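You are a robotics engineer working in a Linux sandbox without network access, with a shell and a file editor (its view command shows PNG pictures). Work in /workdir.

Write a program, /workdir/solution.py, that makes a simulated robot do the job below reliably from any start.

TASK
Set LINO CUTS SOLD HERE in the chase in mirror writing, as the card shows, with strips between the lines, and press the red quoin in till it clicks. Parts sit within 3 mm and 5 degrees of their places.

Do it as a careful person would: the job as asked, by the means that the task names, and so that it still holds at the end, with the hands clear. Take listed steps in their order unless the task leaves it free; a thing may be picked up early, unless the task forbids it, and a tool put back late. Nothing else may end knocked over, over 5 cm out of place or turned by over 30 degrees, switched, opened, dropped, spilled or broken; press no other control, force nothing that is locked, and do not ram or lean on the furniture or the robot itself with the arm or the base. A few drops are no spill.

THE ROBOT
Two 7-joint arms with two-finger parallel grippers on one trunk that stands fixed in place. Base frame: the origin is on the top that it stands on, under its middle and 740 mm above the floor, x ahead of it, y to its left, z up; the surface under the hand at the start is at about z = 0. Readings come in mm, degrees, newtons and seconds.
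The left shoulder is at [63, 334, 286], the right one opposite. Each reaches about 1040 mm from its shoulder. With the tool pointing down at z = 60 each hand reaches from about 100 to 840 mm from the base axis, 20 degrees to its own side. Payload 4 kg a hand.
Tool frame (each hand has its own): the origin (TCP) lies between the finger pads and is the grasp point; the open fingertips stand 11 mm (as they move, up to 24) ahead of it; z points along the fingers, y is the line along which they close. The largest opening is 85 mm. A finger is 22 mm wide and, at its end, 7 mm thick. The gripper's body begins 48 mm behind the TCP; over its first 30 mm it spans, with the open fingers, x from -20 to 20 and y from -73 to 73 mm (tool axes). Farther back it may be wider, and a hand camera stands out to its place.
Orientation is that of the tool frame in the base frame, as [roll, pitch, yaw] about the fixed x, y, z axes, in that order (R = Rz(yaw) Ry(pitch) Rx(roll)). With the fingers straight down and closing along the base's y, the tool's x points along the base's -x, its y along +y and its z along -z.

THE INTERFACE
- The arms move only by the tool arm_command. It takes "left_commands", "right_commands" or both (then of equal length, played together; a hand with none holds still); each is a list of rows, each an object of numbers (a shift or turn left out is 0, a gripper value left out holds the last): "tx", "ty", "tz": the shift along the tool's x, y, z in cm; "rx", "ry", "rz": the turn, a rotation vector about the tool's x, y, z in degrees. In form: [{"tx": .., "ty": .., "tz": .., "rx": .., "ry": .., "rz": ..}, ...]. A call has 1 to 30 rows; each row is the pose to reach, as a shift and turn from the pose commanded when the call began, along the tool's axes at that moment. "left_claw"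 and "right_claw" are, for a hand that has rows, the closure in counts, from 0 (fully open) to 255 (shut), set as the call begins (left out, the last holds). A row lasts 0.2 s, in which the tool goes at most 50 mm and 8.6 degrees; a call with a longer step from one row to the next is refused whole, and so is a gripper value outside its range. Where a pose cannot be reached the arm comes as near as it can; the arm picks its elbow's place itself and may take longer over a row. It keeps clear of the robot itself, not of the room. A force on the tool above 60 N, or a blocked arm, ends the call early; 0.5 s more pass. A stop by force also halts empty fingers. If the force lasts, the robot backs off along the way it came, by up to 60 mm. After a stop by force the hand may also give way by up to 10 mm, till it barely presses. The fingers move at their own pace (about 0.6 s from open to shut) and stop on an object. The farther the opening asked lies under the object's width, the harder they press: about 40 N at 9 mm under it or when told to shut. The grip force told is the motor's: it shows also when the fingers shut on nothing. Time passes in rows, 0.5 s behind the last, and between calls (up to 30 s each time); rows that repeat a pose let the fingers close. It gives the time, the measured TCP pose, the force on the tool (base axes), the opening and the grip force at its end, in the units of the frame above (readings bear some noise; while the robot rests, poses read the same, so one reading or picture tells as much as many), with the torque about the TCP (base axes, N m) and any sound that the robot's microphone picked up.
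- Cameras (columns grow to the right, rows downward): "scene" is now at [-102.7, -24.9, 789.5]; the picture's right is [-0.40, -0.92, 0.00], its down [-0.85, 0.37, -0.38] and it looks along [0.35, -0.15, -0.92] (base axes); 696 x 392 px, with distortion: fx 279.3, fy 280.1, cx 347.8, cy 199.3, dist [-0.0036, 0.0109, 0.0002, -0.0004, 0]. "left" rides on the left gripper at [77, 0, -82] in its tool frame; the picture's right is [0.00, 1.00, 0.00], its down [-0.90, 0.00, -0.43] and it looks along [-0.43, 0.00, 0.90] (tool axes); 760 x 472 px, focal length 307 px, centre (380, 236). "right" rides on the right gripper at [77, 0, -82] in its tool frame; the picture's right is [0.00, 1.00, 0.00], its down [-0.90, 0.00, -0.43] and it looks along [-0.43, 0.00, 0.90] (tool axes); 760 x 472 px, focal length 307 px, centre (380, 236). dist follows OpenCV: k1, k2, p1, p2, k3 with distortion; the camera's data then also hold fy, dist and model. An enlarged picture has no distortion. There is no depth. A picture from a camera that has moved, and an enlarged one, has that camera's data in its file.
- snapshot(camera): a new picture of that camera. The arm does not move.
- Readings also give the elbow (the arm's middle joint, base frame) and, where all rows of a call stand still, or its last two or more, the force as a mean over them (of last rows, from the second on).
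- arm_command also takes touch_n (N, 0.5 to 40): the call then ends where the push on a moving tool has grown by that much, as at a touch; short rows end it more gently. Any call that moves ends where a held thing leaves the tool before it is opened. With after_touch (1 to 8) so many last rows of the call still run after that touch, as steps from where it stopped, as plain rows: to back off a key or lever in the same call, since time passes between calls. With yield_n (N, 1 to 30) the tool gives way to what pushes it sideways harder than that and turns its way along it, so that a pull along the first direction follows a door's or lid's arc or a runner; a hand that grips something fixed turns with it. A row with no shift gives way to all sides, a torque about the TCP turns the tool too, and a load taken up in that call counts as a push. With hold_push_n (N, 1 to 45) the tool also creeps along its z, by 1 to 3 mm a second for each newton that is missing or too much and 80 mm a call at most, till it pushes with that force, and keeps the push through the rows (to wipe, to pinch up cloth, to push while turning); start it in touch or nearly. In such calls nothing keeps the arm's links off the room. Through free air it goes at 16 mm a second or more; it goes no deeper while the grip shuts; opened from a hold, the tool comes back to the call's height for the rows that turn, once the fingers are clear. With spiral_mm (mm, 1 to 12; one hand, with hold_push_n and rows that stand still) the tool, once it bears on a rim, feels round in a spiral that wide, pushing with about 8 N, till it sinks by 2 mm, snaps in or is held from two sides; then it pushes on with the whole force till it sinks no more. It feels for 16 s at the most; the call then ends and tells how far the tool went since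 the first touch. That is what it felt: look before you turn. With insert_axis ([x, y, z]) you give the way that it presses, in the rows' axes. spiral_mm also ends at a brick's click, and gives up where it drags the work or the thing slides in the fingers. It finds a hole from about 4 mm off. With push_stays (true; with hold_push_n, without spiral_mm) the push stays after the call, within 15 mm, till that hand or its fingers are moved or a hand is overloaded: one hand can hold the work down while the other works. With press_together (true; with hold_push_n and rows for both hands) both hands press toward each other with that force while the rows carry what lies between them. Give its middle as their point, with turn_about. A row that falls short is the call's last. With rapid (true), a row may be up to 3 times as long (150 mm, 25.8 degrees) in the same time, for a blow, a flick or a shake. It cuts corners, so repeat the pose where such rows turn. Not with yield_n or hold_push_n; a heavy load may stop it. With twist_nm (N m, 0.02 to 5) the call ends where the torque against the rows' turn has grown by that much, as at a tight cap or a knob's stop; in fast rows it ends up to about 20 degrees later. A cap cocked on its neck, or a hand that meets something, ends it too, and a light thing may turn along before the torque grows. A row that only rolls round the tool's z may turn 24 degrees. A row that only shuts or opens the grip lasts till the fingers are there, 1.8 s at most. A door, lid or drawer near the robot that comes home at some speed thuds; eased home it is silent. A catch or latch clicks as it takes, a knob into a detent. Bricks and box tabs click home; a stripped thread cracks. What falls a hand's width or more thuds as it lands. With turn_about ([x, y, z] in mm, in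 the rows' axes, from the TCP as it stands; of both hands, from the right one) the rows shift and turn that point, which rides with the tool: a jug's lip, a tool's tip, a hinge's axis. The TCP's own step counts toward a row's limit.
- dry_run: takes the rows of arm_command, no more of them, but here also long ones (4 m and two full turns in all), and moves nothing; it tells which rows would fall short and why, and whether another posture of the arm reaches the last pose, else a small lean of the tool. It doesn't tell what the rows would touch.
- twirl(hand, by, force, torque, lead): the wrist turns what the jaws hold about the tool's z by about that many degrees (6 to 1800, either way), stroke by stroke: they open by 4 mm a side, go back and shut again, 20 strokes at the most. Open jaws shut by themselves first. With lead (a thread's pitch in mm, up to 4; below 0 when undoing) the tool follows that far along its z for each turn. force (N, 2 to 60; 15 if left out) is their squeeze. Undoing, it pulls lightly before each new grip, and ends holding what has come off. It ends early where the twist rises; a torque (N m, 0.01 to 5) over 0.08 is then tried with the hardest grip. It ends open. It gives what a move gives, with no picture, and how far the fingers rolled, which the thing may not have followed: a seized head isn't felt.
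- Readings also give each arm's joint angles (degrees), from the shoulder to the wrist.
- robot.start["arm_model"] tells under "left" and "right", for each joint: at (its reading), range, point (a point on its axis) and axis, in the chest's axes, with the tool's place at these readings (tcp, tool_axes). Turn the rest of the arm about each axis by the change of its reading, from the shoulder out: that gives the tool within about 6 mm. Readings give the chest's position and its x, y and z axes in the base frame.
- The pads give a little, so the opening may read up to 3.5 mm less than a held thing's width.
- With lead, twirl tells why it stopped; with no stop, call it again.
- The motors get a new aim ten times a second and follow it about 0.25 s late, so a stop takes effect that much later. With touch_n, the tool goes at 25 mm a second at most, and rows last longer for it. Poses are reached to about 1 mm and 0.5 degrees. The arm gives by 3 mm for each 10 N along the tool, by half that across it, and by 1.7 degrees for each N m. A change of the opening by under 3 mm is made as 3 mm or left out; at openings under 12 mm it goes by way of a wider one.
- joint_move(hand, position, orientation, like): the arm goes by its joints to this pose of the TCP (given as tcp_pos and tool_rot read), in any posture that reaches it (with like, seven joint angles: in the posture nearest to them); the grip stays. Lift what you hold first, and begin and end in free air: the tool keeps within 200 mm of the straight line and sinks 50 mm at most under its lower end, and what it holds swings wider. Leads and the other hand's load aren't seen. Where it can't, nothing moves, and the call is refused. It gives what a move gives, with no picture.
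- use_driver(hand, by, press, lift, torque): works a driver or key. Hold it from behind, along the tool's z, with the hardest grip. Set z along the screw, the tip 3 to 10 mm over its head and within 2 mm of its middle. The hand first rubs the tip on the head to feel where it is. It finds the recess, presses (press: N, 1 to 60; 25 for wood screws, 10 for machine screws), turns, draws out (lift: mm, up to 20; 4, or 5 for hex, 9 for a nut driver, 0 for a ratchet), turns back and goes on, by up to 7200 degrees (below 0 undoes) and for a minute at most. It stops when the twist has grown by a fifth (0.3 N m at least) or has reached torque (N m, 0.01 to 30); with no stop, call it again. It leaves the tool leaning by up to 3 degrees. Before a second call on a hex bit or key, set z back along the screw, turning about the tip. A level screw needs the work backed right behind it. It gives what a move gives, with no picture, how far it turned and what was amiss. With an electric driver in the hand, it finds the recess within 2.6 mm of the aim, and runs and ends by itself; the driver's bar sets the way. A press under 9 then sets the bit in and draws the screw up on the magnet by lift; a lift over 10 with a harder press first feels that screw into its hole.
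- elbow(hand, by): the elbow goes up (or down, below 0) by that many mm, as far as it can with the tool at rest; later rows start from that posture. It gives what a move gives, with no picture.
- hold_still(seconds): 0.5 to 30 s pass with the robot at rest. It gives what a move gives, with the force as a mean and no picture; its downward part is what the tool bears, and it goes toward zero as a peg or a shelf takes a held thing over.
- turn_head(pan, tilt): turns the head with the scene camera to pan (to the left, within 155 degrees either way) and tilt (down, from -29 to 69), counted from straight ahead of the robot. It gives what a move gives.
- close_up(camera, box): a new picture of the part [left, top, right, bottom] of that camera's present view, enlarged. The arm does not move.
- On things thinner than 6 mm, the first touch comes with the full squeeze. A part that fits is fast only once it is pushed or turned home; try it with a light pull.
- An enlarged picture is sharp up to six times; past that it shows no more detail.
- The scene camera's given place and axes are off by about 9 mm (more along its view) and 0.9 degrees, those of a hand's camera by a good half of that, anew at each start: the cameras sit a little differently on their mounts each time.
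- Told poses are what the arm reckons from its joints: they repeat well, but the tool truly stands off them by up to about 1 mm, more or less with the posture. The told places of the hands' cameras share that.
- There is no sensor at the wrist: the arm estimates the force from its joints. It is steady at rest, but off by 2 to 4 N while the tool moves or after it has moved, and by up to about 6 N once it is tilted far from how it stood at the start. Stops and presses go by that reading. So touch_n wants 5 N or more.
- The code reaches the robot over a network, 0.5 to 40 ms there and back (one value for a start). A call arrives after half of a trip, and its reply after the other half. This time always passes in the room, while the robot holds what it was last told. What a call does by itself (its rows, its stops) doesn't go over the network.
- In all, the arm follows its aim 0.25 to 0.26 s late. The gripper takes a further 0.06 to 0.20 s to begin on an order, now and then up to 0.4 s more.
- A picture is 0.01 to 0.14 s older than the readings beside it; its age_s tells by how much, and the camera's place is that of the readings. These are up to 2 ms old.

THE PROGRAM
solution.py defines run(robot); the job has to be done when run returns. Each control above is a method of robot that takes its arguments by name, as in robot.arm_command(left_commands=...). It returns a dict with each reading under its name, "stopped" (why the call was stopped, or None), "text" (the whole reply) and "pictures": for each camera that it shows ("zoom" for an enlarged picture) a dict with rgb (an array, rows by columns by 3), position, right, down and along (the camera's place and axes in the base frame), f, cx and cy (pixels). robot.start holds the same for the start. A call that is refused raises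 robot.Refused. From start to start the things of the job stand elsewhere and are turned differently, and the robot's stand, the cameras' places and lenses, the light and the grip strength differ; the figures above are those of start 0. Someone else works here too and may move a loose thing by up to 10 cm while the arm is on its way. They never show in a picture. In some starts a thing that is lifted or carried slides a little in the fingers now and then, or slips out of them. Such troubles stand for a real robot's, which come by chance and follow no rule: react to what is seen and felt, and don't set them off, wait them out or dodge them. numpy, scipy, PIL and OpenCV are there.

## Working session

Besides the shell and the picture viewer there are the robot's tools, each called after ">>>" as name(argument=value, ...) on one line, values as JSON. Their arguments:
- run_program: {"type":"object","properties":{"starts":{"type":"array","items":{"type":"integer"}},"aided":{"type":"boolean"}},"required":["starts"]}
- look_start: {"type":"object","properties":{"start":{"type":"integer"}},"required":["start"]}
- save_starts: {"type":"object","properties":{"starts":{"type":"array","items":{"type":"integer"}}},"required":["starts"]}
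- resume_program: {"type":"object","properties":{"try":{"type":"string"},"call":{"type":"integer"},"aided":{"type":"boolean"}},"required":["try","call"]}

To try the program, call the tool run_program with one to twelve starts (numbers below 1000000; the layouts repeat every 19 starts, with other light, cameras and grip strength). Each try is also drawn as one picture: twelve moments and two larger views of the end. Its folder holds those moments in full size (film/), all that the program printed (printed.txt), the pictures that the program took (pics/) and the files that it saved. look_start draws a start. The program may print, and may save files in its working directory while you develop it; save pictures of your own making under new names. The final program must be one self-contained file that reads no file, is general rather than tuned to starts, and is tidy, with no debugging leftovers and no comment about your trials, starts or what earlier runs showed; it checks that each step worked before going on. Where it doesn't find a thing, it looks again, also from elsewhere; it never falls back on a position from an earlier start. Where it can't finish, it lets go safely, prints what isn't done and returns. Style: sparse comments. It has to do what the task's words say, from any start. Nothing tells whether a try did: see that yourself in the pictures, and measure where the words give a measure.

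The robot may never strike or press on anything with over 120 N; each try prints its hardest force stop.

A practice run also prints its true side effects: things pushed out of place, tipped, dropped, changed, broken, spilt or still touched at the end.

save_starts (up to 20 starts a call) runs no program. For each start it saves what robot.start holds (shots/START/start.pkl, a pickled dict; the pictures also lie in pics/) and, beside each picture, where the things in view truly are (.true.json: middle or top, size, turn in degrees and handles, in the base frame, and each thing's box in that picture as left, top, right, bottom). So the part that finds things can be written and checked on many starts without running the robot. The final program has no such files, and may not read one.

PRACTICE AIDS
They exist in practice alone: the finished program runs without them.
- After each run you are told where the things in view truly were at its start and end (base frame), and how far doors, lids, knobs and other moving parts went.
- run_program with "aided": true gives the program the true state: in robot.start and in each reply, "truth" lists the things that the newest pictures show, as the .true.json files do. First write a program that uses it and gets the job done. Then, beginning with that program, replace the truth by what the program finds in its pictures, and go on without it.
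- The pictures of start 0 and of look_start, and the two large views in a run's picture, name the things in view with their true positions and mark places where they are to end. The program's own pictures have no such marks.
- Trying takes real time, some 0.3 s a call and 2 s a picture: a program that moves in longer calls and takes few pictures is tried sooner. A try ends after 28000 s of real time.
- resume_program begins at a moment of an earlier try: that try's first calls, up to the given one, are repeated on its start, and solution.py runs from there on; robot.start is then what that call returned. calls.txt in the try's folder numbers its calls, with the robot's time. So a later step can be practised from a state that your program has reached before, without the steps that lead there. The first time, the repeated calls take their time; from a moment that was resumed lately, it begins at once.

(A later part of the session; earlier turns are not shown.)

```bash
cd /workdir; cat dev/src/a_model.py dev/src/b_vision.py
```

```text
"""Sets LINO CUTS SOLD HERE in the chase, strips between the lines, and presses the quoin in.

Lengths are in mm and angles in degrees; poses are 4x4 matrices. A part's frame lies in the
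middle of its underside, with y toward the top of its letter. The chase's y points to its handle.
"""
import re
from collections import Counter
from contextlib import suppress
from functools import lru_cache
from itertools import groupby, product

import cv2
import numpy as np
from scipy.ndimage import gaussian_filter1d, maximum_filter
from scipy.optimize import least_squares
from scipy.spatial.transform import Rotation

LINES = ("LINO", "CUTS", "SOLD", "HERE")
WIDTH = dict(C=25, D=26, E=23, H=28, I=16, L=24, N=32, O=28, R=26, S=22, T=25, U=28)
BODY, FACE, STROKE = 20.0, 23.0, 4.4
SIZE = {letter: (width, 30, BODY) for letter, width in WIDTH.items()}
SIZE.update(strip=(100, 16, 12), quoin=(100, 22, 12))
KNOB, CHAMFER = (44, 12, 30), 2.0
SYMMETRIC = ("H", "I", "N", "O", "S", "strip", "quoin")
OUTER, INNER, RIM, BED = (64.4, 109.6), (50.7, 96.0), 18.0, 6.0
MARK, HANDLE = -74.2, (38.0, 142.0)
BOARDS, LEAN, PROP = dict(card=(200, 328), sheet=(416, 298)), 30.0, 86.0
SHELF_DEPTH, SHELF_HEIGHT = 150.0, 750.0
DOWN = np.diag([-1.0, 1.0, -1.0, 1.0])


class Trouble(Exception):
    """A step did not work, but may when it is tried again."""


class Blocked(Trouble):
    """An arm does not get to where it is sent."""


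class Lost(Exception):
    """The job cannot go on."""


# ---------------------------------------------------------------- geometry

def frame(x=0.0, y=0.0, z=0.0, yaw=0.0, pitch=0.0, roll=0.0):
    pose = np.eye(4)
    pose[:3, :3] = Rotation.from_euler("xyz", [roll, pitch, yaw], degrees=True).as_matrix()
    pose[:3, 3] = x, y, z
    return pose


def twist(vector):
    pose = frame(*vector[:3])
    pose[:3, :3] = Rotation.from_rotvec(vector[3:], degrees=True).as_matrix()
    return pose


def untwist(pose):
    return np.r_[pose[:3, 3], Rotation.from_matrix(pose[:3, :3]).as_rotvec(degrees=True)]


def relative(base, pose):
    return np.linalg.inv(base) @ pose


def apply(pose, points):
    return np.asarray(points, float) @ pose[:3, :3].T + pose[:3, 3]


def yaw_of(pose):
    return np.degrees(np.arctan2(pose[1, 0], pose[0, 0]))


def apart(a, b):
    return np.linalg.norm(a[:2, 3] - b[:2, 3])


def wrap(angle):
    return (angle + 180) % 360 - 180


def unit(vectors):
    return vectors / np.maximum(np.linalg.norm(vectors, axis=-1, keepdims=True), 1e-9)


def ramp(value, low, high):
    return np.clip((value - low) / (high - low), 0, 1)


def box(pose, low, high, margin):
    return np.linalg.inv(pose), low, high, margin


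def box_distance(points, low, high):
    outside = np.maximum(np.asarray(low) - points, points - np.asarray(high))
    return np.linalg.norm(np.maximum(outside, 0), axis=-1) + np.minimum(outside.max(-1), 0)


def corners(size):
    return np.array(list(product((-0.5, 0.5), (-0.5, 0.5), (0, 1)))) * size


def slant(pose):
    """How far the pose's z axis is from upright."""
    return np.degrees(np.arccos(np.clip(pose[2, 2], -1, 1)))


def fingertip(gap):
    """How far the fingertips stand ahead of the TCP at this opening."""
    return np.sqrt(57.15 ** 2 - (gap / 2 - 4.9) ** 2) - 32.4


# ---------------------------------------------------------------- shapes of the parts

def arc(x, y, rx, ry, start, end):
    angles = np.radians(np.linspace(start, end, 13))
    return list(zip(x + rx * np.cos(angles), y + ry * np.sin(angles)))


def strokes(letter):
    """Middle lines of a letter as it is seen on its block, that is mirrored."""
    a, h, top = WIDTH[letter] / 2 - 4.7, 10.3, 12.5
    side = a + STROKE / 2
    stem, left = [(a, -top), (a, top)], [(-a, -top), (-a, top)]
    hook = [(-6.75, 6.7)] + arc(0, 5.15, a, 5.15, 135, -90)
    bow = [(-8.4, 5.6)] + arc(0, 2.5, a, a, 130, 0)
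    return {
        "C": [bow + [(x, -y) for x, y in bow[::-1]]],
        "D": [stem, [(a, h)] + arc(0, 2, a, a, 90, 180) + arc(0, -2, a, a, 180, 270) + [(a, -h)]],
        "E": [stem, [(a, h), (-side, h)], [(a, 0), (-6.3, 0)], [(a, -h), (-side, -h)]],
        "H": [stem, left, [(-a, 0), (a, 0)]],
        "I": [[(0, -top), (0, top)]],
        "L": [stem, [(a, -h), (-side, -h)]],
        "N": [stem, left, [(-a, -10.5), (a, 10.5)]],
        "O": [arc(0, 1, a, a, 0, 180) + arc(0, -1, a, a, 180, 360) + [(a, 1)]],
        "R": [stem, [(a, h)] + arc(-2.3, 4.7, 5.6, 5.6, 90, 270) + [(a, -0.9)], [(0, -0.9), (-8.8, -11.3)]],
        "S": [hook + [(-x, -y) for x, y in hook[-2::-1]]],
        "T": [[(-side, h), (side, h)], [(0, h), (0, -top)]],
        "U": [[(-a, top)] + arc(0, -1, a, a, 180, 360) + [(a, top)]],
    }[letter]


@lru_cache(None)
def glyph(letter):
    """The letter as a picture of 0.1 mm a pixel; rows run along y and the middle is at 200."""
    picture = np.zeros((401, 401), np.uint8)
    y, x = (np.mgrid[:401, :401] - 200) / 10
    for line in strokes(letter):
        line = np.array(line)
        for start, end in zip(line, line[1:]):
            u, v = unit(end - start)
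            along = (x - start[0]) * u + (y - start[1]) * v
            across = (x - start[0]) * v - (y - start[1]) * u
            picture[(along >= 0) & (along <= np.linalg.norm(end - start)) & (abs(across) <= STROKE / 2)] = 1
        for joint in line[1:-1]:
            picture[np.hypot(x - joint[0], y - joint[1]) <= STROKE / 2] = 1
    return picture.astype(np.float32)


def colour_of(kind):
    return "wood" if kind in WIDTH else kind


def kinds_of(colour):
    return tuple(kind for kind in SIZE if colour_of(kind) == colour)


def height_of(kind):
    return FACE if kind in WIDTH else KNOB[2] if kind == "quoin" else SIZE[kind][2]


def stance(kind, pitch=0, roll=0):
    """The pose of a part that is turned so and lies on the origin."""
    turn = frame(pitch=pitch, roll=roll)
    points = apply(turn, corners((*SIZE[kind][:2], height_of(kind))))
    return frame(*-points.mean(0)[:2], -points[:, 2].min()) @ turn


def stances(kind):
    """All the ways in which a part can lie."""
    turns = [(0, 0), (0, 90)] + [(90, 0), (0, 180)] * (kind in WIDTH) + [(0, -90), (-90, 0)] * (kind not in SYMMETRIC)
    return [stance(kind, *turn) for turn in turns]


class Part:
    def __init__(self, kind, pose, sure=True):
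        self.kind, self.pose, self.sure = kind, pose, sure

    def middle(self):
        return apply(self.pose, (0, 0, SIZE[self.kind][2] / 2))

    def turns_needed(self):
        return round(slant(self.pose) / 90)

    def stands_on_table(self):
        return not self.turns_needed() and self.pose[2, 3] < 1

    def solids(self):
        return [SIZE[self.kind], KNOB] if self.kind == "quoin" else [(*SIZE[self.kind][:2], height_of(self.kind))]

    def boxes(self, margin):
        return [box(self.pose, *corners(size)[[0, -1]], margin) for size in self.solids()]

    def outline(self):
        return apply(self.pose, corners(SIZE[self.kind]))

    def distance(self, point):
        return min(box_distance(apply(inverse, point), low, high) for inverse, low, high, _ in self.boxes(0))


def sample(picture, pixels):
    maps = np.asarray(pixels, np.float32).reshape(-1, pixels.shape[-2], 2)
    values = cv2.remap(picture, maps, None, cv2.INTER_LINEAR, borderMode=cv2.BORDER_REPLICATE)
    return values.reshape(pixels.shape[:-1] + picture.shape[2:])


# Mixes of red, green and blue that rise across an edge, going outward.
INTO_WOOD, OFF_WOOD, OFF_RED = (1, -0.2, -0.8), (-1, 0.8, 0.2), (-1, 1.2, 0)
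INTO_GREEN, LIGHTER, DARKER = (-0.5, 1, -0.5), (0.33, 0.33, 0.33), (-0.33, -0.33, -0.33)


def edge(points, normals, near, far, mix):
    """Rows of x, y, the normal, the edge's height on a side facing the camera or away, and the mix."""
    return np.c_[points, normals, np.tile([near, far, *mix], (len(points), 1))]


def rectangle(half_x, half_y, step):
    points, normals = [], []
    for sign in (-1, 1):
        for x in np.linspace(1.5 - half_x, half_x - 1.5, max(8, int(2 * half_x / step))):
            points.append((x, sign * half_y)), normals.append((0, sign))
        for y in np.linspace(1.5 - half_y, half_y - 1.5, max(8, int(2 * half_y / step))):
            points.append((sign * half_x, y)), normals.append((sign, 0))
    return np.array(points), np.array(normals, float)


@lru_cache(None)
def letter_edges(letter):
    soft = cv2.GaussianBlur(glyph(letter), (0, 0), 3)
    contours = cv2.findContours((soft > 0.5).astype(np.uint8), cv2.RETR_LIST, cv2.CHAIN_APPROX_NONE)[0]
    pixels = np.vstack([contour[::8, 0] for contour in contours])
    column, row = pixels.T
    slope = np.stack([part[row, column] for part in np.gradient(soft)[::-1]], axis=1)
    steep = np.linalg.norm(slope, axis=1)
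    points = (pixels - unit(slope) * ((soft[row, column] - 0.5) / steep)[:, None] - 200) / 10
    return edge(points, -unit(slope), BODY, FACE, INTO_WOOD)[steep > 0.93 * np.median(steep)]


@lru_cache(None)
def part_edges(kind):
    x, y, z = SIZE[kind]
    if kind in WIDTH:
        return np.vstack([letter_edges(kind), edge(*rectangle(x / 2, y / 2, 1.5), 0, z, OFF_WOOD)])
    points, normals = rectangle(x / 2, y / 2, 1.5)
    keep, ends = (abs(points[:, 0]) > 30) | (kind == "strip"), normals[:, 0] != 0
    return np.vstack([edge(points[keep], normals[keep], CHAMFER * (kind == "quoin"), z, OFF_RED),
                      edge(points[ends], normals[ends], z, np.nan, DARKER)])


def chase_edges(filled_to=INNER[1]):
    """The top edges of the rim; its foot is lost in shadow."""
    points, normals = rectangle(*OUTER, 2.5)
    free = (normals[:, 1] < 1) | (abs(points[:, 0]) > 40)
    points, normals = points[free], normals[free]
    outer = [edge(points, normals, RIM, np.nan, DARKER), edge(points, normals, np.nan, RIM, INTO_GREEN)]
    points, normals = rectangle(*INNER, 2.5)
    free = (points[:, 1] < filled_to - 25) | (filled_to >= INNER[1])
    return np.vstack(outer + [edge(points[free], normals[free], np.nan, RIM, LIGHTER)])


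def on_board(across, up):
    """The points of a grid on a leaning board, in the frame of the middle of its foot."""
    across, up = np.reshape(np.meshgrid(across, up), (2, -1))
    return np.c_[across, up * np.sin(np.radians(LEAN)), 3 + up * np.cos(np.radians(LEAN))]


def board_corners(name, pose):
    width, height = BOARDS[name]
    return apply(pose, on_board((-width / 2, width / 2), (0, height)))


def board_boxes(boards, margin):
    """The boards with what they lean on: a narrow prop for the card, a full stand for the sheet."""
    boxes = []
    for name, pose in boards.items():
        width, height = BOARDS[name]
        for half, depth in ((width / 2, 130),) if name == "sheet" else ((width / 2, 12), (PROP / 2, 130)):
            boxes.append(box(pose @ frame(roll=-LEAN), (-half, -1.5, 0), (half, depth, height + 5), margin))
    return boxes


def board_marks(name):
    """What a board should show: a colour, 1 for its presence or -1 for its absence, and where."""
    half, sides = BOARDS[name][0] / 2, np.array([[-1], [1]])
    across, up, bar = np.linspace(9 - half, half - 9, 12), np.linspace(10, 170, 6), np.linspace(-58, 58, 6)
    marks = [("paper", 1, on_board(across, (3, 8))), ("table", 1, on_board(across, (-4, -10)) * (1, 2, 0)),
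             ("paper", 1, on_board(sides * (half - 3, half - 8), up)),
             ("paper", -1, on_board(sides * (half + 3, half + 9), up / 2))]
    if name == "sheet":
        pictures = [on_board(x + bar[::2] / 6, y + bar[1::2] / 3) for x, y in ((-153, 218), (-26, 50), (126, 46))]
        return marks + [("paper", 1, on_board((-95, 48, 172), up[:3]))] + [("paper", -1, points) for points in pictures]
    return marks + [("quoin", 1, on_board(bar, (37, 53))), ("strip", 1, on_board(bar, (108, 165, 223))),
                    ("paper", -1, on_board(sides * 72, up + 10))]


# ---------------------------------------------------------------- vision

# How far a fitted pose may shift and turn.
LEVEL, ASKEW, GRIPPED = (15, 15, 0, 0, 0, 30), (15, 15, 12, 20, 20, 30), (5, 1.5, 0, 0, 0, 5)
UNCALIBRATED = (50, 50, 10, 1, 1, 30)


def white_balance(rgb):
    """Gains that bring the green table to a standard colour; None if too little of it shows."""
    pixels = cv2.blur(rgb, (3, 3))[::3, ::3].reshape(-1, 3).astype(np.float32)
    red, green, blue = np.log(pixels.T + 4)
    greenness = (green - (red + blue) / 2) * (abs(red - blue) < 0.5) * (green > 3.6)
    most = np.percentile(greenness, 92)
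    if most < 0.1:
        return None
    return (np.array([135, 160, 128]) / np.median(pixels[greenness > most - 0.07], axis=0)).astype(np.float32)


def colours(rgb):
    """Soft masks of the colours that matter."""
    red, green, blue = np.moveaxis(rgb + 4, -1, 0)
    a, b = np.log(red / green), np.log(blue / green)
    table = np.minimum(ramp(-a, 0.05, 0.11), ramp(-b, 0.06, 0.14))
    warm, hue = ramp(a - b, 0.22, 0.4) * (1 - table), (green - blue) / np.maximum(red - blue, 1)
    grey, yellow, crimson = 1 - table - warm, ramp(hue, 0.42, 0.5), ramp(-hue, -0.24, -0.16)
    return dict(table=table, wood=warm * yellow, strip=warm * (1 - yellow - crimson), quoin=warm * crimson,
                grey=grey, dark=grey * ramp(-green, -175, -145), paper=grey * ramp(green, 105, 145),
                glare=grey * ramp(green, 130, 160) * ramp(a - b, 0.07, 0.14), bright=(red - 0.6 * blue) / 160)


class View:
    """A picture with its camera, corrected by `fix` in the camera's own axes."""

    def __init__(self, picture, fix, gains, room):
        self.rgb, self.room = picture["rgb"].astype(np.float32) * gains, room
        self.told = frame(*picture["position"])
        self.told[:3, :3] = np.column_stack([picture[axis] for axis in ("right", "down", "along")])
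        self.pose = self.told @ twist(fix)
        self.focal = np.array([picture["f"], picture.get("fy", picture["f"])])
        self.centre = np.array([picture["cx"], picture["cy"]]) - 0.5
        self.radial = picture.get("dist", (0, 0))[:2]
        self.clear = np.zeros(self.rgb.shape[:2], np.float32)
        self.clear[2:-2, 2:-2] = 1

    def project(self, points, pose=None):
        pose = self.pose if pose is None else pose
        local = (points - pose[:3, 3]) @ pose[:3, :3]
        flat = local[..., :2] / np.maximum(local[..., 2:], 1)
        squared = np.minimum((flat ** 2).sum(-1, keepdims=True), 3)
        flat = flat * (1 + self.radial[0] * squared + self.radial[1] * squared ** 2)
        return np.clip(flat * self.focal + self.centre, -9000, 9000)

    def hide_fingers(self, tool, gap):
        tip = fingertip(gap)
        profile = [(11, 0, tip), (11, 8, tip), (9, 16, tip - 12), (12, 0, tip - 38), (9, 22, tip - 36)]
        links = [(18, 12 - gap / 2, -55), (14, 38 - gap / 12, -55), (16, 0, tip - 40), (14, 26, tip - 36)]
        for side, shape in product((-1, 1), (profile, links)):
            points = apply(tool, [(s * x, side * (gap / 2 + y), z) for x, y, z in shape for s in (-1, 1)])
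            cv2.fillConvexPoly(self.clear, cv2.convexHull(self.project(points).astype(np.int32)), 0)
< truncated lines 366-499 >
...rom_above(centre, cells + shifts, step), 0
    for name, (values, weight) in layers.items():
        windows = np.lib.stride_tricks.sliding_window_view(masks[name], (2 * cells + 1,) * 2)
        windows = windows.reshape((2 * shifts + 1) ** 2, -1).astype(np.float32)
        variance = windows ** 2 @ weight - (windows @ weight) ** 2
        score = score + windows @ values / np.sqrt(variance + 2e-3) / len(layers)
    place, best = np.unravel_index(score.argmax(), score.shape)
    row, column = divmod(place, 2 * shifts + 1)
    kind, yaw = labels[best]
    return kind, frame(centre[0] + (column - shifts) * step, centre[1] + (row - shifts) * step, 0, yaw), score.max()


def on_chase(chase, points, margin=0.0):
    """Whether these points are over the chase or its handle."""
    x, y, _ = np.moveaxis(apply(np.linalg.inv(chase), points), -1, 0)
    length = np.where((abs(x) < HANDLE[0] + margin) & (y > 0), HANDLE[1], OUTER[1])
    return (abs(x) < OUTER[0] + margin) & (abs(y) < length + margin)


def spots(view, window, chase):
    """Places amid the table's green, or on the chase, that have the colour of a block, a strip or the quoin."""
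    low, high = window
    masks = view.from_above(np.r_[(low + high) / 2, 12], np.ceil((high - low) / 6).astype(int), 3.0, only_loose=True)
    table = cv2.blur(masks["table"], (31, 31)) / np.maximum(cv2.blur(masks["seen"], (31, 31)), 0.2)
    table[on_chase(chase, masks["points"])] = 1
    found = []
    for name, least, spacing in (("wood", 0.2, 11), ("strip", 0.25, 21), ("quoin", 0.25, 21)):
        density = cv2.GaussianBlur(masks[name], (0, 0), 3)
        peaks = (density == maximum_filter(density, spacing)) & (density > least) & (table > 0.25)
        found += [(name, point) for point in masks["points"][peaks]]
    return found


def identify(view, kinds, point, floor=0):
    """The part of one of these kinds that stands face up at a spot, or None; on the chase it may be askew."""
    if kinds == ("quoin",):
        _, share, pose, kind = lyings([view], kinds, point, (floor,))[0]
        likely, reaches = share > 0.35 and slant(pose) < 45, (4, 2, 1.2)
    else:
        height, window = (7, (66, 48, 3.0)) if "strip" in kinds else (21.5, (21, 13.5, 1.5))
        reaches = (7, 4, 2, 1.2) if "strip" in kinds else (2.5, 1.5, 1)
        kind, pose, score = match(view, kinds, np.r_[point[:2], floor + height], *window)
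        likely, pose = score > (0.3 if floor else 0.55), frame(z=floor) @ pose
    if not likely:
        return None
    poses = [pose @ frame(yaw=yaw) for yaw in (range(0, 180, 30) if kind == "O" else [0])]
    fits = [fit_part(view, kind, pose, reaches, LEVEL) for pose in poses]
    fits += [fit_part(view, kind, pose, (4, *reaches), ASKEW) for pose in poses if floor]
    pose, share = max(fits, key=lambda fit: fit[1] + 0.1 * (abs(fit[0][2, 3] - floor) < 1e-3))
    x, y, z = SIZE[kind]
    whole = view.shows(apply(pose, [(i * x / 2, j * y / 3, z) for i, j in product((-1, 1), repeat=2)]))
    part = Part(kind, pose)
    if share < 0.55 or whole.sum() < 3 or any(other.distance(part.middle()) < 0 for other in view.room.set_parts()):
        return None
    return part


def silhouette(kind, pose, eye, centre, cells, step):
    """A part as it shows on the level plane through `centre`: its body as 1, its letter or knob as 2."""
    def pixels(points):
        rays = apply(pose, points) - eye
        flat = eye + rays * (centre[2] - eye[2]) / rays[:, 2:]
        return np.round(16 * ((flat - centre)[:, :2] / step + cells)).astype(np.int32)

    picture = np.zeros((2 * cells + 1,) * 2, np.uint8)
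    body = cv2.convexHull(pixels(corners(SIZE[kind])))
    cv2.fillConvexPoly(picture, body, 1, shift=4)
    if kind == "quoin":
        knob = np.maximum(corners(KNOB), (-np.inf, -np.inf, SIZE[kind][2]))
        cv2.fillConvexPoly(picture, cv2.convexHull(pixels(knob)), 2, shift=4)
    if kind in WIDTH:
        lines = [pixels(np.c_[line, [(BODY + FACE) / 2] * len(line)]) for line in strokes(kind)]
        cv2.polylines(picture, lines, False, 2, round(3 / step), shift=4)
    if apply(np.linalg.inv(pose), eye)[2] < SIZE[kind][2]:
        cv2.fillConvexPoly(picture, body, 1, shift=4)
    return picture


def cover(views, kind, poses, slack, step):
    """Of these poses, shifted by up to `slack`, the one that explains most colour: that area, its share, the pose."""
    centre = Part(kind, poses[0]).middle()
    cells, shifts = round((36 if kind in WIDTH else 70) / step), round(slack / step)
    scores, areas = np.zeros((len(poses), 2 * shifts + 1, 2 * shifts + 1)), np.full(len(poses), 1e-6)
    for view in views:
        masks, eye = view.from_above(centre, cells + shifts, step, only_loose=True), view.pose[:3, 3]
        glare = masks["glare"] * (kind in WIDTH)
        evidence = np.float32(2 * np.array([masks[colour_of(kind)] + glare, masks["grey"] - glare]) - masks["seen"])
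        cell = (step * eye[2] / (eye[2] - centre[2])) ** 2
        for index, pose in enumerate(poses):
            picture = silhouette(kind, pose, eye, centre, cells, step)
            areas[index] += cell * np.count_nonzero(picture)
            for value, layer in enumerate(evidence, 1):
                scores[index] += cell * cv2.matchTemplate(layer, np.float32(picture == value), cv2.TM_CCORR)
    index, row, column = np.unravel_index(scores.argmax(), scores.shape)
    shift = frame((column - shifts) * step, (row - shifts) * step)
    return scores.max(), scores.max() / areas[index], shift @ poses[index]


def cover_near(views, part, slack, changes=None):
    """Like cover, over small changes of a part's pose about its middle: turns on the spot, unless others are given."""
    pivot = frame(*part.middle())
    changes = changes or [frame(yaw=yaw) for yaw in range(-12, 13, 2)]
    return cover(views, part.kind, [pivot @ change @ relative(pivot, part.pose) for change in changes], slack, 1.0)


def lyings(views, kinds, point, floors):
    """Like cover, for each of these kinds in every stance and on every floor, best first; the kind is told last."""
    results = []
    for kind, floor in product(kinds, floors):
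        place = views[0].at_height(point, floor + 12)
        for lying in stances(kind):
            poses = [frame(*place[:2], floor, yaw) @ lying for yaw in range(0, 360, 10)]
            rough = cover(views, kind, poses, 18 if kind in WIDTH else 48, 2.0)[2]
            results.append((*cover_near(views, Part(kind, rough), 4), kind))
    return sorted(results, key=lambda result: -result[0])


def locate(views, kinds, point):
    """The part that views from several sides show at a point, however it lies or leans; or None."""
    floors = views[0].room.floors(point)
    results = lyings(views, kinds, point, floors)[:4]
    for _, _, pose, kind in results[:4 if len(floors) > 1 else 1]:
        for size in (14, 14, 7, 7, 3, 3):
            changes = [twist(size * np.array([0, 0, z / 4, *turn])) for z, *turn in product((0, -1, 1), repeat=4)]
            area, share, pose = cover_near(views, Part(kind, pose), 4, changes)
        results.append((area / 1.05, share, pose, kind))
    _, share, pose, kind = max(results, key=lambda result: result[0])
    return Part(kind, pose) if share > 0.4 else None


def find_again(view, part):
    """Brings a part's pose up to date; whether the view shows it near where it was."""
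    if not view.room.lies_level(part):
        # One view tells less than the survey did, so it only counts where the part has clearly moved.
        _, share, pose = cover_near([view], part, 14)
        part.pose = pose if share > 0.6 and apart(pose, part.pose) > 5 else part.pose
        return share > 0.25
    if part.stands_on_table():
        seen = identify(view, kinds_of(colour_of(part.kind)), part.middle())
    else:
        seen = identify(view, (part.kind,), part.middle(), BED)
    if seen is None:
        pose, share = view.fit(part_edges(part.kind), part.pose, (2.5, 1.5, 1))
        seen = Part(part.kind, pose) if share > 0.7 else None
    if seen is None or seen.kind != part.kind:
        return False
    turned = part.kind in SYMMETRIC and relative(part.pose, seen.pose)[0, 0] < 0
    part.pose = seen.pose @ frame(yaw=180 * turned)
    return True


def sits_at(view, kind, place):
    """Whether the view shows such a part seated at this place in the chase."""
    def band(colour, half, y, z):
        return view.share(colour, apply(place, [(x, y, z) for x in np.linspace(-half, half, 41)])) > 0.6

    if kind == "strip":
        return band("strip", 40, 0, 12) and any(band("grey", 40, -10.5, z) for z in (0, 12))
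    if kind == "quoin":
        # Its place is marked in red, so it is known by its bright knob.
        return all(band("paper", 18, y, KNOB[2]) for y in (-2.5, 2.5))
    fits = [view.fit(letter_edges(kind), place @ frame(y=-back), (3, 2, 1.2), (5, 5, 0, 0, 0, 3)) for back in (0, 4)]
    pose, share = max(fits, key=lambda fit: fit[1])
    x, y, _, _, _, yaw = abs(untwist(relative(place, pose)))
    return share > 0.5 and x < 2.6 and y < 2.4 and yaw < (8 if kind in "COS" else 4.5)


def find_chase(view, near=None, filled_to=INNER[1]):
    """The chase's pose, sought near a place or else at every red spot; None if it does not show."""
    if near is None:
        masks = view.from_above(np.array([450.0, 0, 6]), (130, 170), 5.0)
        density = cv2.GaussianBlur(masks["quoin"], (0, 0), 3) * cv2.blur(masks["dark"], (15, 15))
        places = masks["points"][(density == maximum_filter(density, 25)) & (density > 0.04)]
    else:
        places = [near[:3, 3]]
    matches = [match(view, ("chase",), np.r_[place[:2], 12], 150, 126, 6.0) for place in places]
    _, pose, score = max(matches, key=lambda found: found[2], default=(None, None, 0))
    if score < 0.5:
        return None
    pose, share = view.fit(chase_edges(filled_to), pose, (9, 9, 5, 3, 1.5), UNCALIBRATED)
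    return frame(*view.at_height(pose[:3, 3], 0), yaw_of(pose)) if share > 0.45 else None


def find_board(view, name):
    """The pose of a leaning board, sought where paper meets table, and how well it fits."""
    above = view.from_above(np.array([500.0, 0, 3]), (160, 200), 5.0)
    foot = (cv2.blur(above["paper"], (9, 9)) > 0.1) & (cv2.blur(above["table"], (9, 9)) > 0.15)
    if name == "card":
        foot &= cv2.blur(above["quoin"], (41, 41)) > 0.02
    places = above["points"][::2, ::2][foot[::2, ::2]] * [1, 1, 0]
    masks, counts = colours(cv2.GaussianBlur(view.rgb, (0, 0), 0.6)), view.clear.copy()
    if name == "sheet" and "card" in view.room.boards:
        card = view.project(board_corners("card", view.room.boards["card"]))
        cv2.fillConvexPoly(counts, cv2.convexHull(card.astype(np.int32)), 0)

    def scores(origins, yaws, blur):
        total, marks = 0, board_marks(name)
        for colour, sign, points in marks:
            layer = np.float32(sign * (2 * masks[colour] - 1) * counts)
            layer = cv2.GaussianBlur(layer, (0, 0), blur * view.focal[0] / 280)
            pixels = (view.project(origins[:, None] + apply(frame(yaw=yaw), points)) for yaw in yaws)
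            total = total + np.array([sample(layer, some).mean(1) for some in pixels]) / len(marks)
        return total

    def refined(origin, yaw):
        for blur, step in ((0.7, 3), (0.3, 1)):
            origins = origin + step * np.array(list(product(range(-6, 7), range(-6, 7), [0])))
            yaws = yaw + step * np.arange(-2, 2.1, 0.5)
            fine = scores(origins, yaws, blur)
            row, column = np.unravel_index(fine.argmax(), fine.shape)
            origin, yaw = origins[column], yaws[row]
        return frame(*origin, yaw), fine.max()

    found = [(None, 0)]
    if len(places):
        coarse = scores(places, np.arange(0, 360, 4), 1.5)
        for _ in range(6):
            row, column = np.unravel_index(coarse.argmax(), coarse.shape)
            found.append(refined(places[column], 4 * row))
            coarse[:, np.linalg.norm(places - places[column], axis=1) < 50] = -1
    return max(found, key=lambda result: result[1])


def table_map(view):
    """Where the table's bare top shows, and the points of that map."""
    masks = view.from_above(np.array([400.0, 0, 0]), (200, 240), 5.0)
    bare = cv2.morphologyEx((masks["table"] > 0.4).astype(np.uint8), cv2.MORPH_OPEN, np.ones((5, 5), np.uint8))
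    count, labels, stats, _ = cv2.connectedComponentsWithStats(bare)
    large = [label for label in range(1, count) if stats[label, cv2.CC_STAT_AREA] > 800]
    return np.isin(labels, large).astype(np.uint8), masks["points"]


def table_outline(view):
    bare, points = table_map(view)
    return cv2.approxPolyDP(cv2.convexHull(points[bare > 0][:, :2].astype(np.float32)), 7, True)[:, 0]


def find_wall(view, boards):
    """The wall stands at the table's edge behind the boards; its frame's y points into it."""
    outline = table_outline(view)
    sides = np.roll(outline, -1, axis=0) - outline
    beyond = outline + sides / 2 + 25 * unit(sides)[:, ::-1] * [1, -1]
    lengths = np.linalg.norm(sides, axis=1) * view.shows(np.c_[beyond, np.zeros(len(beyond))])
    yaws = yaw_of(next(iter(boards.values()))) + np.arange(-35, 35, 0.5)
    off = wrap(4 * (np.degrees(np.arctan2(sides[:, 1], sides[:, 0])) - yaws[:, None])) / 4
    turn = frame(yaw=yaws[(np.exp(-(off / 2.5) ** 2) @ lengths).argmax()])
    tops = [board_corners(name, pose)[:, :2] for name, pose in boards.items()]
    return turn @ frame(y=(np.vstack([outline] + tops) @ turn[:2, 1]).max())


def calibrate(views, seen, known=None):
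    """The camera's correction, the chase's pose and the misfit, from views and the chase as each shows it."""
    edges, chase = chase_edges(), seen[0] if known is None else known
    unknown, spread = np.zeros(9), np.r_[[4] * 3, [0.7] * 3, [50 if known is None else 1e-3] * 3]

    def chase_at(values):
        return chase @ frame(values[6], values[7], 0, values[8])

    poses = [view.fit(edges, pose, (9, 9, 5, 3, 1.5), UNCALIBRATED)[0] for view, pose in zip(views, seen)]
    for reach in (2, 2, 1.2):
        found = [view.edge_points(edges, pose, reach)[:3] for view, pose in zip(views, poses)]

        def misfit(values):
            errors = []
            for view, (model, pixels, across) in zip(views, found):
                expected = view.project(apply(chase_at(values), model), view.told @ twist(values[:6]))
                errors.append(((expected - pixels) * across).sum(1) * view.grain(chase[:3, 3]))
            return np.concatenate(errors)

        def cost(values):
            errors = misfit(values)
            return np.r_[errors / np.sqrt(1 + abs(errors) / 0.3), values / spread]

        unknown = least_squares(cost, unknown, x_scale=spread).x
        for view in views:
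            view.pose = view.told @ twist(unknown[:6])
        poses = [view.fit(edges, chase_at(unknown), (3, 1.5))[0] for view in views]
    return unknown[:6], chase_at(unknown), np.percentile(abs(misfit(unknown)), 75)
```

```bash
cd /workdir; sed -n 58,200p dev/src/b_vision.py; cat dev/src/c_room.py
```

```text
        links = [(18, 12 - gap / 2, -55), (14, 38 - gap / 12, -55), (16, 0, tip - 40), (14, 26, tip - 36)]
        for side, shape in product((-1, 1), (profile, links)):
            points = apply(tool, [(s * x, side * (gap / 2 + y), z) for x, y, z in shape for s in (-1, 1)])
            cv2.fillConvexPoly(self.clear, cv2.convexHull(self.project(points).astype(np.int32)), 0)

    def shows(self, points):
        return sample(self.clear, self.project(np.atleast_2d(points))) > 0.99

    def unscreened(self, points):
        """Whether the lines of sight through these points miss all that could hide a loose part or pass for one."""
        free, eye = np.ones(points.shape[:-1], bool), self.pose[:3, 3]
        for inverse, low, high, margin in self.room.screens():
            start, rays = apply(inverse, eye), (points - eye) @ inverse[:3, :3].T + 1e-9
            lengths = np.sort([(low - start - margin) / rays, (high - start + margin) / rays], axis=0)
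            enter, leave = lengths[0].max(-1), lengths[1].min(-1)
            free &= (enter > leave) | (leave < 0) | (enter * (eye[2] - points[..., 2]) > eye[2])
        return free

    def share(self, colour, points):
        """How much of a colour these points show; none if most of them are hidden."""
        seen = self.shows(points)
        return colours(sample(self.rgb, self.project(points)))[colour][seen].mean() if seen.mean() > 0.3 else 0.0

    def at_height(self, point, height):
        """Where the line of sight through a point has this height."""
        ray = self.pose[:3, 3] - point
        return point + ray * (height - point[2]) / ray[2]

    def grain(self, point):
        """Millimetres to a pixel at this point."""
        return max((point - self.pose[:3, 3]) @ self.pose[:3, 2], 1) / self.focal[0]

    def from_above(self, centre, cells, step, only_loose=False):
        """Colour masks of the level plane through `centre`; rows run along y, columns along x."""
        ticks = [np.arange(-n, n + 1) * step for n in np.broadcast_to(cells, 2)]
        x, y = np.meshgrid(*ticks)
        points = np.dstack([x, y, 0 * x]) + centre
        pixels = self.project(points)
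        soft = cv2.GaussianBlur(self.rgb, (0, 0), float(np.clip(0.35 * step / self.grain(centre), 0.5, 4)))
        seen = sample(self.clear, pixels) * (not only_loose or self.unscreened(points))
        masks = {name: mask * seen for name, mask in colours(sample(soft, pixels)).items()}
        return dict(masks, seen=seen, points=points)

    def edge_points(self, edges, pose, reach):
        """Looks for the model's edges within `reach`: model points, their pixels, normals, share found."""
        normals = np.c_[edges[:, 2:4], np.zeros(len(edges))]
        eye = relative(pose, self.pose)[:2, 3]
        facing = ((eye - edges[:, :2]) * edges[:, 2:4]).sum(1) > 0
        model = np.c_[edges[:, :2], np.where(facing, edges[:, 4], edges[:, 5])]
        usable = np.isfinite(model[:, 2])
        model, normals, mix = model[usable], normals[usable], edges[usable, 6:]
        pixels = self.project(apply(pose, model))
        tangent = unit(self.project(apply(pose, model + np.cross(normals, [0, 0, 1]))) - pixels)
        across = tangent[:, ::-1] * [1, -1]
        scale = ((self.project(apply(pose, model + normals)) - pixels) * across).sum(1)
        across, span = across * np.sign(scale)[:, None], np.maximum(abs(scale) * reach, 1.5)
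        steps = np.arange(-2 * int(span.max(initial=0).clip(0, 60)) - 10, 0) / 2
        steps = np.r_[steps, 0, -steps[::-1]]
        line = pixels[:, None] + steps[:, None] * across[:, None]
        within = abs(steps) <= span[:, None]
        visible = ((sample(self.clear, line) > 0.99) | ~within).all(1)
        profile = sum(sample(self.rgb, line + k * tangent[:, None]) for k in (-1.5, -0.5, 0.5, 1.5)) / 4
        slope = gaussian_filter1d(np.einsum("nsc,nc->ns", profile, mix), 2.2, axis=1, order=1)
        best, rows = np.where(within, slope, -np.inf).argmax(1), np.arange(len(model))
        before, peak, after = (slope[rows, np.clip(best + k, 0, len(steps) - 1)] for k in (-1, 0, 1))
        found = visible & (peak >= before) & (peak >= after) & (peak > 0.7)
        offset = steps[best] + 0.25 * (before - after) / np.minimum(before - 2 * peak + after, -1e-6)
        return model[found], (pixels + offset[:, None] * across)[found], across[found], visible

    def fit(self, edges, pose, reaches, freedom=LEVEL):
        """Moves the pose so that the edges lie on the picture's; gives it and the share that agree."""
        freedom, change = np.array(freedom, float), np.zeros(6)
        grain = self.grain(pose[:3, 3])
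        noise = max(0.35, 0.08 / grain)
        for reach in reaches:
            model, pixels, across, visible = self.edge_points(edges, pose @ twist(change), reach)
            if len(model) < 15:
                return pose, 0.0

            def misfit(vector):
                return ((self.project(apply(pose @ twist(vector), model)) - pixels) * across).sum(1)

            for spread in np.maximum(np.array([1, 0.5, 0.25, 0.1]) * reach / grain, 2 * noise):
                errors = misfit(change)
                jacobian = np.column_stack([(misfit(change + 0.01 * axis) - errors) / 0.01 for axis in np.eye(6)])
                weights = 0.1 / noise ** 2 / (1 + (errors / spread) ** 2) ** 2
                stiffness = 1 / np.maximum(freedom, 1e-5) ** 2
                normal = jacobian.T @ (weights[:, None] * jacobian) + np.diag(stiffness)
                change = change - np.linalg.solve(normal, jacobian.T @ (weights * errors) + stiffness * change)
        agree = (abs(misfit(change)) < max(0.9, 0.45 / grain)).sum()
        return pose @ twist(change), agree / max(visible.sum(), 0.4 * len(visible))


def fit_part(view, kind, pose, reaches, freedom):
    """Like View.fit; the top and the foot of a long part's end look alike, so both readings are tried."""
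    edges = part_edges(kind)
    pose, share = view.fit(edges, pose, reaches, freedom)
    if kind in WIDTH:
        return pose, share
    fits = [view.fit(edges, pose @ frame(x=shift), (1.2, reaches[-1]), freedom) for shift in (0, -1.6, 1.6, -3.2, 3.2)]
    return max(fits, key=lambda fit: fit[1])


def stencil(kind, x, y):
    """What the colour masks should show over a thing: (mask's name, values, where they count)."""
    def within(half_x, half_y):
        return np.minimum(ramp(half_x - abs(x), -1, 1), ramp(half_y - abs(y), -1, 1))

    if kind == "chase":
        around, whole = within(OUTER[0] + 20, OUTER[1] + 20), within(*OUTER)
        return [("table", 1 - whole, around), ("dark", whole, around - within(*INNER)),
                ("quoin", within(*INNER) * (y < MARK), whole)]
    half_x, half_y = SIZE[kind][0] / 2, SIZE[kind][1] / 2
    if kind in WIDTH:
        ink = sample(cv2.GaussianBlur(glyph(kind), (0, 0), 8), np.dstack([x, y]) * 10 + 200)
        return [("bright", 1 - ink, within(half_x - 0.5, half_y - 0.5)), ("grey", ink, np.hypot(x, y) < 20)]
    return [(kind, within(half_x + 2, half_y + 2), within(half_x + 14, half_y + 14))]


@lru_cache(None)
def templates(kinds, cells, step):
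    x, y = np.meshgrid(*[np.arange(-cells, cells + 1) * step] * 2)
    labels = [(kind, yaw) for kind in kinds for yaw in range(0, 180 if kind in SYMMETRIC else 360, 5)]
    layers = {}
    for kind, yaw in labels:
        c, s = np.cos(np.radians(yaw)), np.sin(np.radians(yaw))
        for name, values, weight in stencil(kind, c * x + s * y, c * y - s * x):
            weight = weight.ravel() / weight.sum()
            values = values.ravel() - values.ravel() @ weight
            layers.setdefault(name, []).append((weight * values / np.sqrt(weight @ values ** 2), weight))
    return labels, {name: np.array(pairs, np.float32).transpose(1, 2, 0).copy() for name, pairs in layers.items()}


def match(view, kinds, centre, half, slack, step):
    """The kind and pose that correlate best with the picture near `centre`, and how well."""
    cells, shifts = round(half / step), round(slack / step)
    labels, layers = templates(kinds, cells, step)
    masks, score = view.from_above(centre, cells + shifts, step), 0
    for name, (values, weight) in layers.items():
        windows = np.lib.stride_tricks.sliding_window_view(masks[name], (2 * cells + 1,) * 2)
        windows = windows.reshape((2 * shifts + 1) ** 2, -1).astype(np.float32)
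        variance = windows ** 2 @ weight - (windows @ weight) ** 2
        score = score + windows @ values / np.sqrt(variance + 2e-3) / len(layers)


# ---------------------------------------------------------------- reach and room

SHOULDER = dict(left=np.array([60, 330, 285.8]), right=np.array([60, -330, 285.8]))
UPPER, FORE, WRIST, LIMITS = 420.8, 314.4, 309.5, 8
# The room that is left to the wall and the boards, before and after the cameras are calibrated.
FIRST_DOUBT, DOUBT = 35.0, 14.0
CAMERA, GAZE = np.array([77.0, 0, -82]), np.array([-0.31, 0, 0.95])


def state_of(pose):
    """Place, yaw and lean of a tool pose: the numbers in which ways are planned."""
    lean = unit(np.cross([0, 0, -1], pose[:3, 2])) * np.degrees(np.arccos(np.clip(-pose[2, 2], -1, 1)))
    return np.r_[pose[:3, 3], yaw_of(twist(np.r_[0, 0, 0, -lean]) @ pose @ DOWN), lean[:2]]


def poses_of(states):
    poses = np.tile(np.eye(4), (len(states), 1, 1))
    lean = Rotation.from_rotvec(states[:, [4, 5, 3]] * [1, 1, 0], degrees=True)
    poses[:, :3, :3] = (lean * Rotation.from_rotvec(states[:, 3:4] * [0, 0, 1], degrees=True)).as_matrix()
    poses[:, :3, 3] = states[:, :3]
    return poses @ DOWN


def between(start, end, step, turn=7.5):
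    """Tool poses from one state to another, gentle at both ends."""
    change = end - start
    count = max(np.linalg.norm(change[:3]) / step, (abs(change[3]) + np.linalg.norm(change[4:])) / turn)
    ticks = np.arange(int(np.ceil(count + 1)))
    shares = np.cumsum(np.minimum(1, np.minimum(ticks + 1, ticks[::-1] + 1) / 2))
    return poses_of(start + change * (shares / shares[-1])[:, None])


def posture(side, poses):
    """With the elbow up: the elbow's places, the arm's bearings, the last joint, and how far each limit is."""
    reach = poses[:, :3, 3] - WRIST * poses[:, :3, 2] - SHOULDER[side]
    length = np.linalg.norm(reach, axis=1)
    bearing = np.arctan2(reach[:, 1], reach[:, 0])
    lift = np.arccos(reach[:, 2] / length) - np.arccos(
        np.clip((UPPER ** 2 + length ** 2 - FORE ** 2) / (2 * UPPER * length), -1, 1))
    bend = np.arccos(np.clip((length ** 2 - UPPER ** 2 - FORE ** 2) / (2 * UPPER * FORE), -1, 1))
    elbow = SHOULDER[side] + UPPER * Rotation.from_euler("ZY", np.c_[bearing, lift]).apply([0, 0, 1])
    forearm = Rotation.from_euler("ZY", np.c_[bearing, lift + bend]).as_matrix()
    wrist = forearm.transpose(0, 2, 1) @ poses[:, :3, :3] * [-1, -1, 1]
    roll, pitch = np.degrees([np.arctan2(wrist[:, 1, 2], wrist[:, 0, 2]), np.arccos(wrist[:, 2, 2].clip(-1, 1))])
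    last, bearing = np.degrees([np.arctan2(wrist[:, 2, 1], -wrist[:, 2, 0]), bearing])
    angles = np.c_[pitch - 10, 110 - pitch, 110 - abs(roll), 165 - abs(last), 150 - abs(bearing)]
    return elbow, bearing, last, np.c_[length - 251, 727 - length, np.hypot(*reach.T[:2]) - 200, 3 * angles]


def hand_shape(gap):
    """The hand as balls in the tool's frame: rows of x, y, z and radius."""
    half, tip = gap / 2, fingertip(gap)
    finger = [(x, half + y, tip - z, 0) for x in (-11, 0, 11) for y, z in ((0, 0), (7, 0), (14, 13), (14, 25))]
    one_side = np.array(finger + [(0, half + 12, tip - 42, 17), (0, 30 + half / 2, -48, 24), (85, 42, -95, 24)])
    middle = [(85, 0, -95, 24), (50, 0, -125, 35), (0, 0, -68, 32)] + [(0, 0, -z, 47) for z in range(115, 320, 48)]
    return np.vstack([one_side, one_side * [1, -1, 1, 1], middle])


def arm_shape(side, poses, elbows, hand):
    """Middles and radii of the balls that make up the arm at each pose."""
    wrists = poses[:, :3, 3] - WRIST * poses[:, :3, 2]
    links = [elbows + share * (wrists - elbows) for share in (0, 0.25, 0.5, 0.75)]
    links += [elbows + share * (SHOULDER[side] - elbows) for share in (0.2, 0.4, 0.6)]
    middles = hand[:, :3] @ poses[:, :3, :3].transpose(0, 2, 1) + poses[:, None, :3, 3]
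    return np.concatenate([middles, np.stack(links, axis=1)], axis=1), np.r_[hand[:, 3], [58] * len(links)]


class Room:
    """What is known of the things on and around the table."""

    def __init__(self):
        self.chase = self.wall = self.outline = None
        self.boards, self.loose, self.done, self.doubt, self.locked = {}, [], [], FIRST_DOUBT, False

    def listen(self, reply):
        """A snap tells that the quoin has gone home, a pop that it has come loose again."""
        for sound in re.findall("snap|click|pop", str(reply.get("heard"))):
            self.locked = sound != "pop"

    def set_parts(self):
        return [Part(slot.kind, self.chase @ slot.pose) for slot in self.done]

    def parts(self):
        return self.loose + self.set_parts()

    def strays(self):
        return [part for part in self.loose if on_chase(self.chase, [part.middle(), *part.outline()], -3).any()]

    def lies_level(self, part):
        """Whether a part stands upright, on the table or wholly on the chase's bed."""
        outline = apply(np.linalg.inv(self.chase), part.outline())[:, :2]
        in_chase = part.pose[2, 3] < BED + 1 and (abs(outline) < np.add(INNER, 1.5)).all()
        return part.stands_on_table() or in_chase and slant(part.pose) < 1

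    def off_wall(self, point):
        return -relative(self.wall, frame(*point))[1, 3]

    def floors(self, point):
        """Heights on which a part may lie at this point."""
        return (0, BED, RIM) if on_chase(self.chase, point, 25) else (0,)

    def filled_to(self):
        return min([slot.y - SIZE[slot.kind][1] / 2 for slot in self.done], default=INNER[1])

    def screens(self):
        return board_boxes(self.boards, 2) + [solid for part in self.set_parts() for solid in part.boxes(1.5)]

    def shunned(self):
        """The air over the chase and over the set type, where nothing should fall."""
        shapes = [(self.chase, np.multiply(size, 2)) for size in (OUTER, HANDLE)]
        shapes += [(part.pose, SIZE[part.kind]) for part in self.set_parts()]
        return [box(pose, *corners((*size[:2], 2000))[[0, -1]], 25) for pose, size in shapes]

    def boxes(self, beside=None):
        """Obstacles, leaving out the part or the chase that the hand is to work at."""
        found = [box(frame(), (-120, -40, 0), (50, 40, 900), 15)]
        found += [box(frame(*place[:2]), (-42, -42, 0), (42, 42, 330), 18) for place in SHOULDER.values()]
        # Higher up the wall gets more room, as the elbow's way is not known closely; then comes the shelf.
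        found += [box(self.wall, (-3000, -depth, height), (3000, 1000, 3000), 12)
                  for depth, height in ((self.doubt, -1000), (65, 480), (SHELF_DEPTH, SHELF_HEIGHT))]
        found += board_boxes(self.boards, self.doubt)
        if "card" not in self.boards:
            # As long as the card has not been seen, all the place beside the sheet is kept for it.
            leaning = self.boards["sheet"] @ frame(roll=-LEAN)
            found += [box(leaning, (200, -50, 0), (520, 130, BOARDS["card"][1]), self.doubt)]
        if beside is self.chase:
            parts = [part for part in self.loose if part not in self.strays()]
        else:
            parts = [part for part in self.parts() if part is not beside]
            found += [box(self.chase, (-OUTER[0], -OUTER[1], 0), (*OUTER, BED), 1.5),
                      box(self.chase, (-HANDLE[0], OUTER[1], 0), (*HANDLE, RIM), 2.5)]
            for pose in (self.chase, self.chase @ frame(yaw=180)):
                found += [box(pose, (INNER[0], -OUTER[1], 0), (*OUTER, RIM), 2),
                          box(pose, (-OUTER[0], INNER[1], 0), (*OUTER, RIM), 2)]
        return found + [solid for part in parts for solid in part.boxes(2.5)]


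def clearances(side, poses, hand, obstacles):
    """For each pose, how far it keeps from each limit of the arm and each obstacle; below 0 is too near."""
    poses = np.asarray(poses)
    elbows, _, _, limits = posture(side, poses)
    middles, radii = arm_shape(side, poses, elbows, hand)
    gaps = [(box_distance(apply(inverse, middles), low, high) - radii).min(1) - margin
            for inverse, low, high, margin in obstacles]
    return np.c_[limits, np.array(gaps).T, (middles[..., 2] - 1.2 * radii).min(1) - 1]
```

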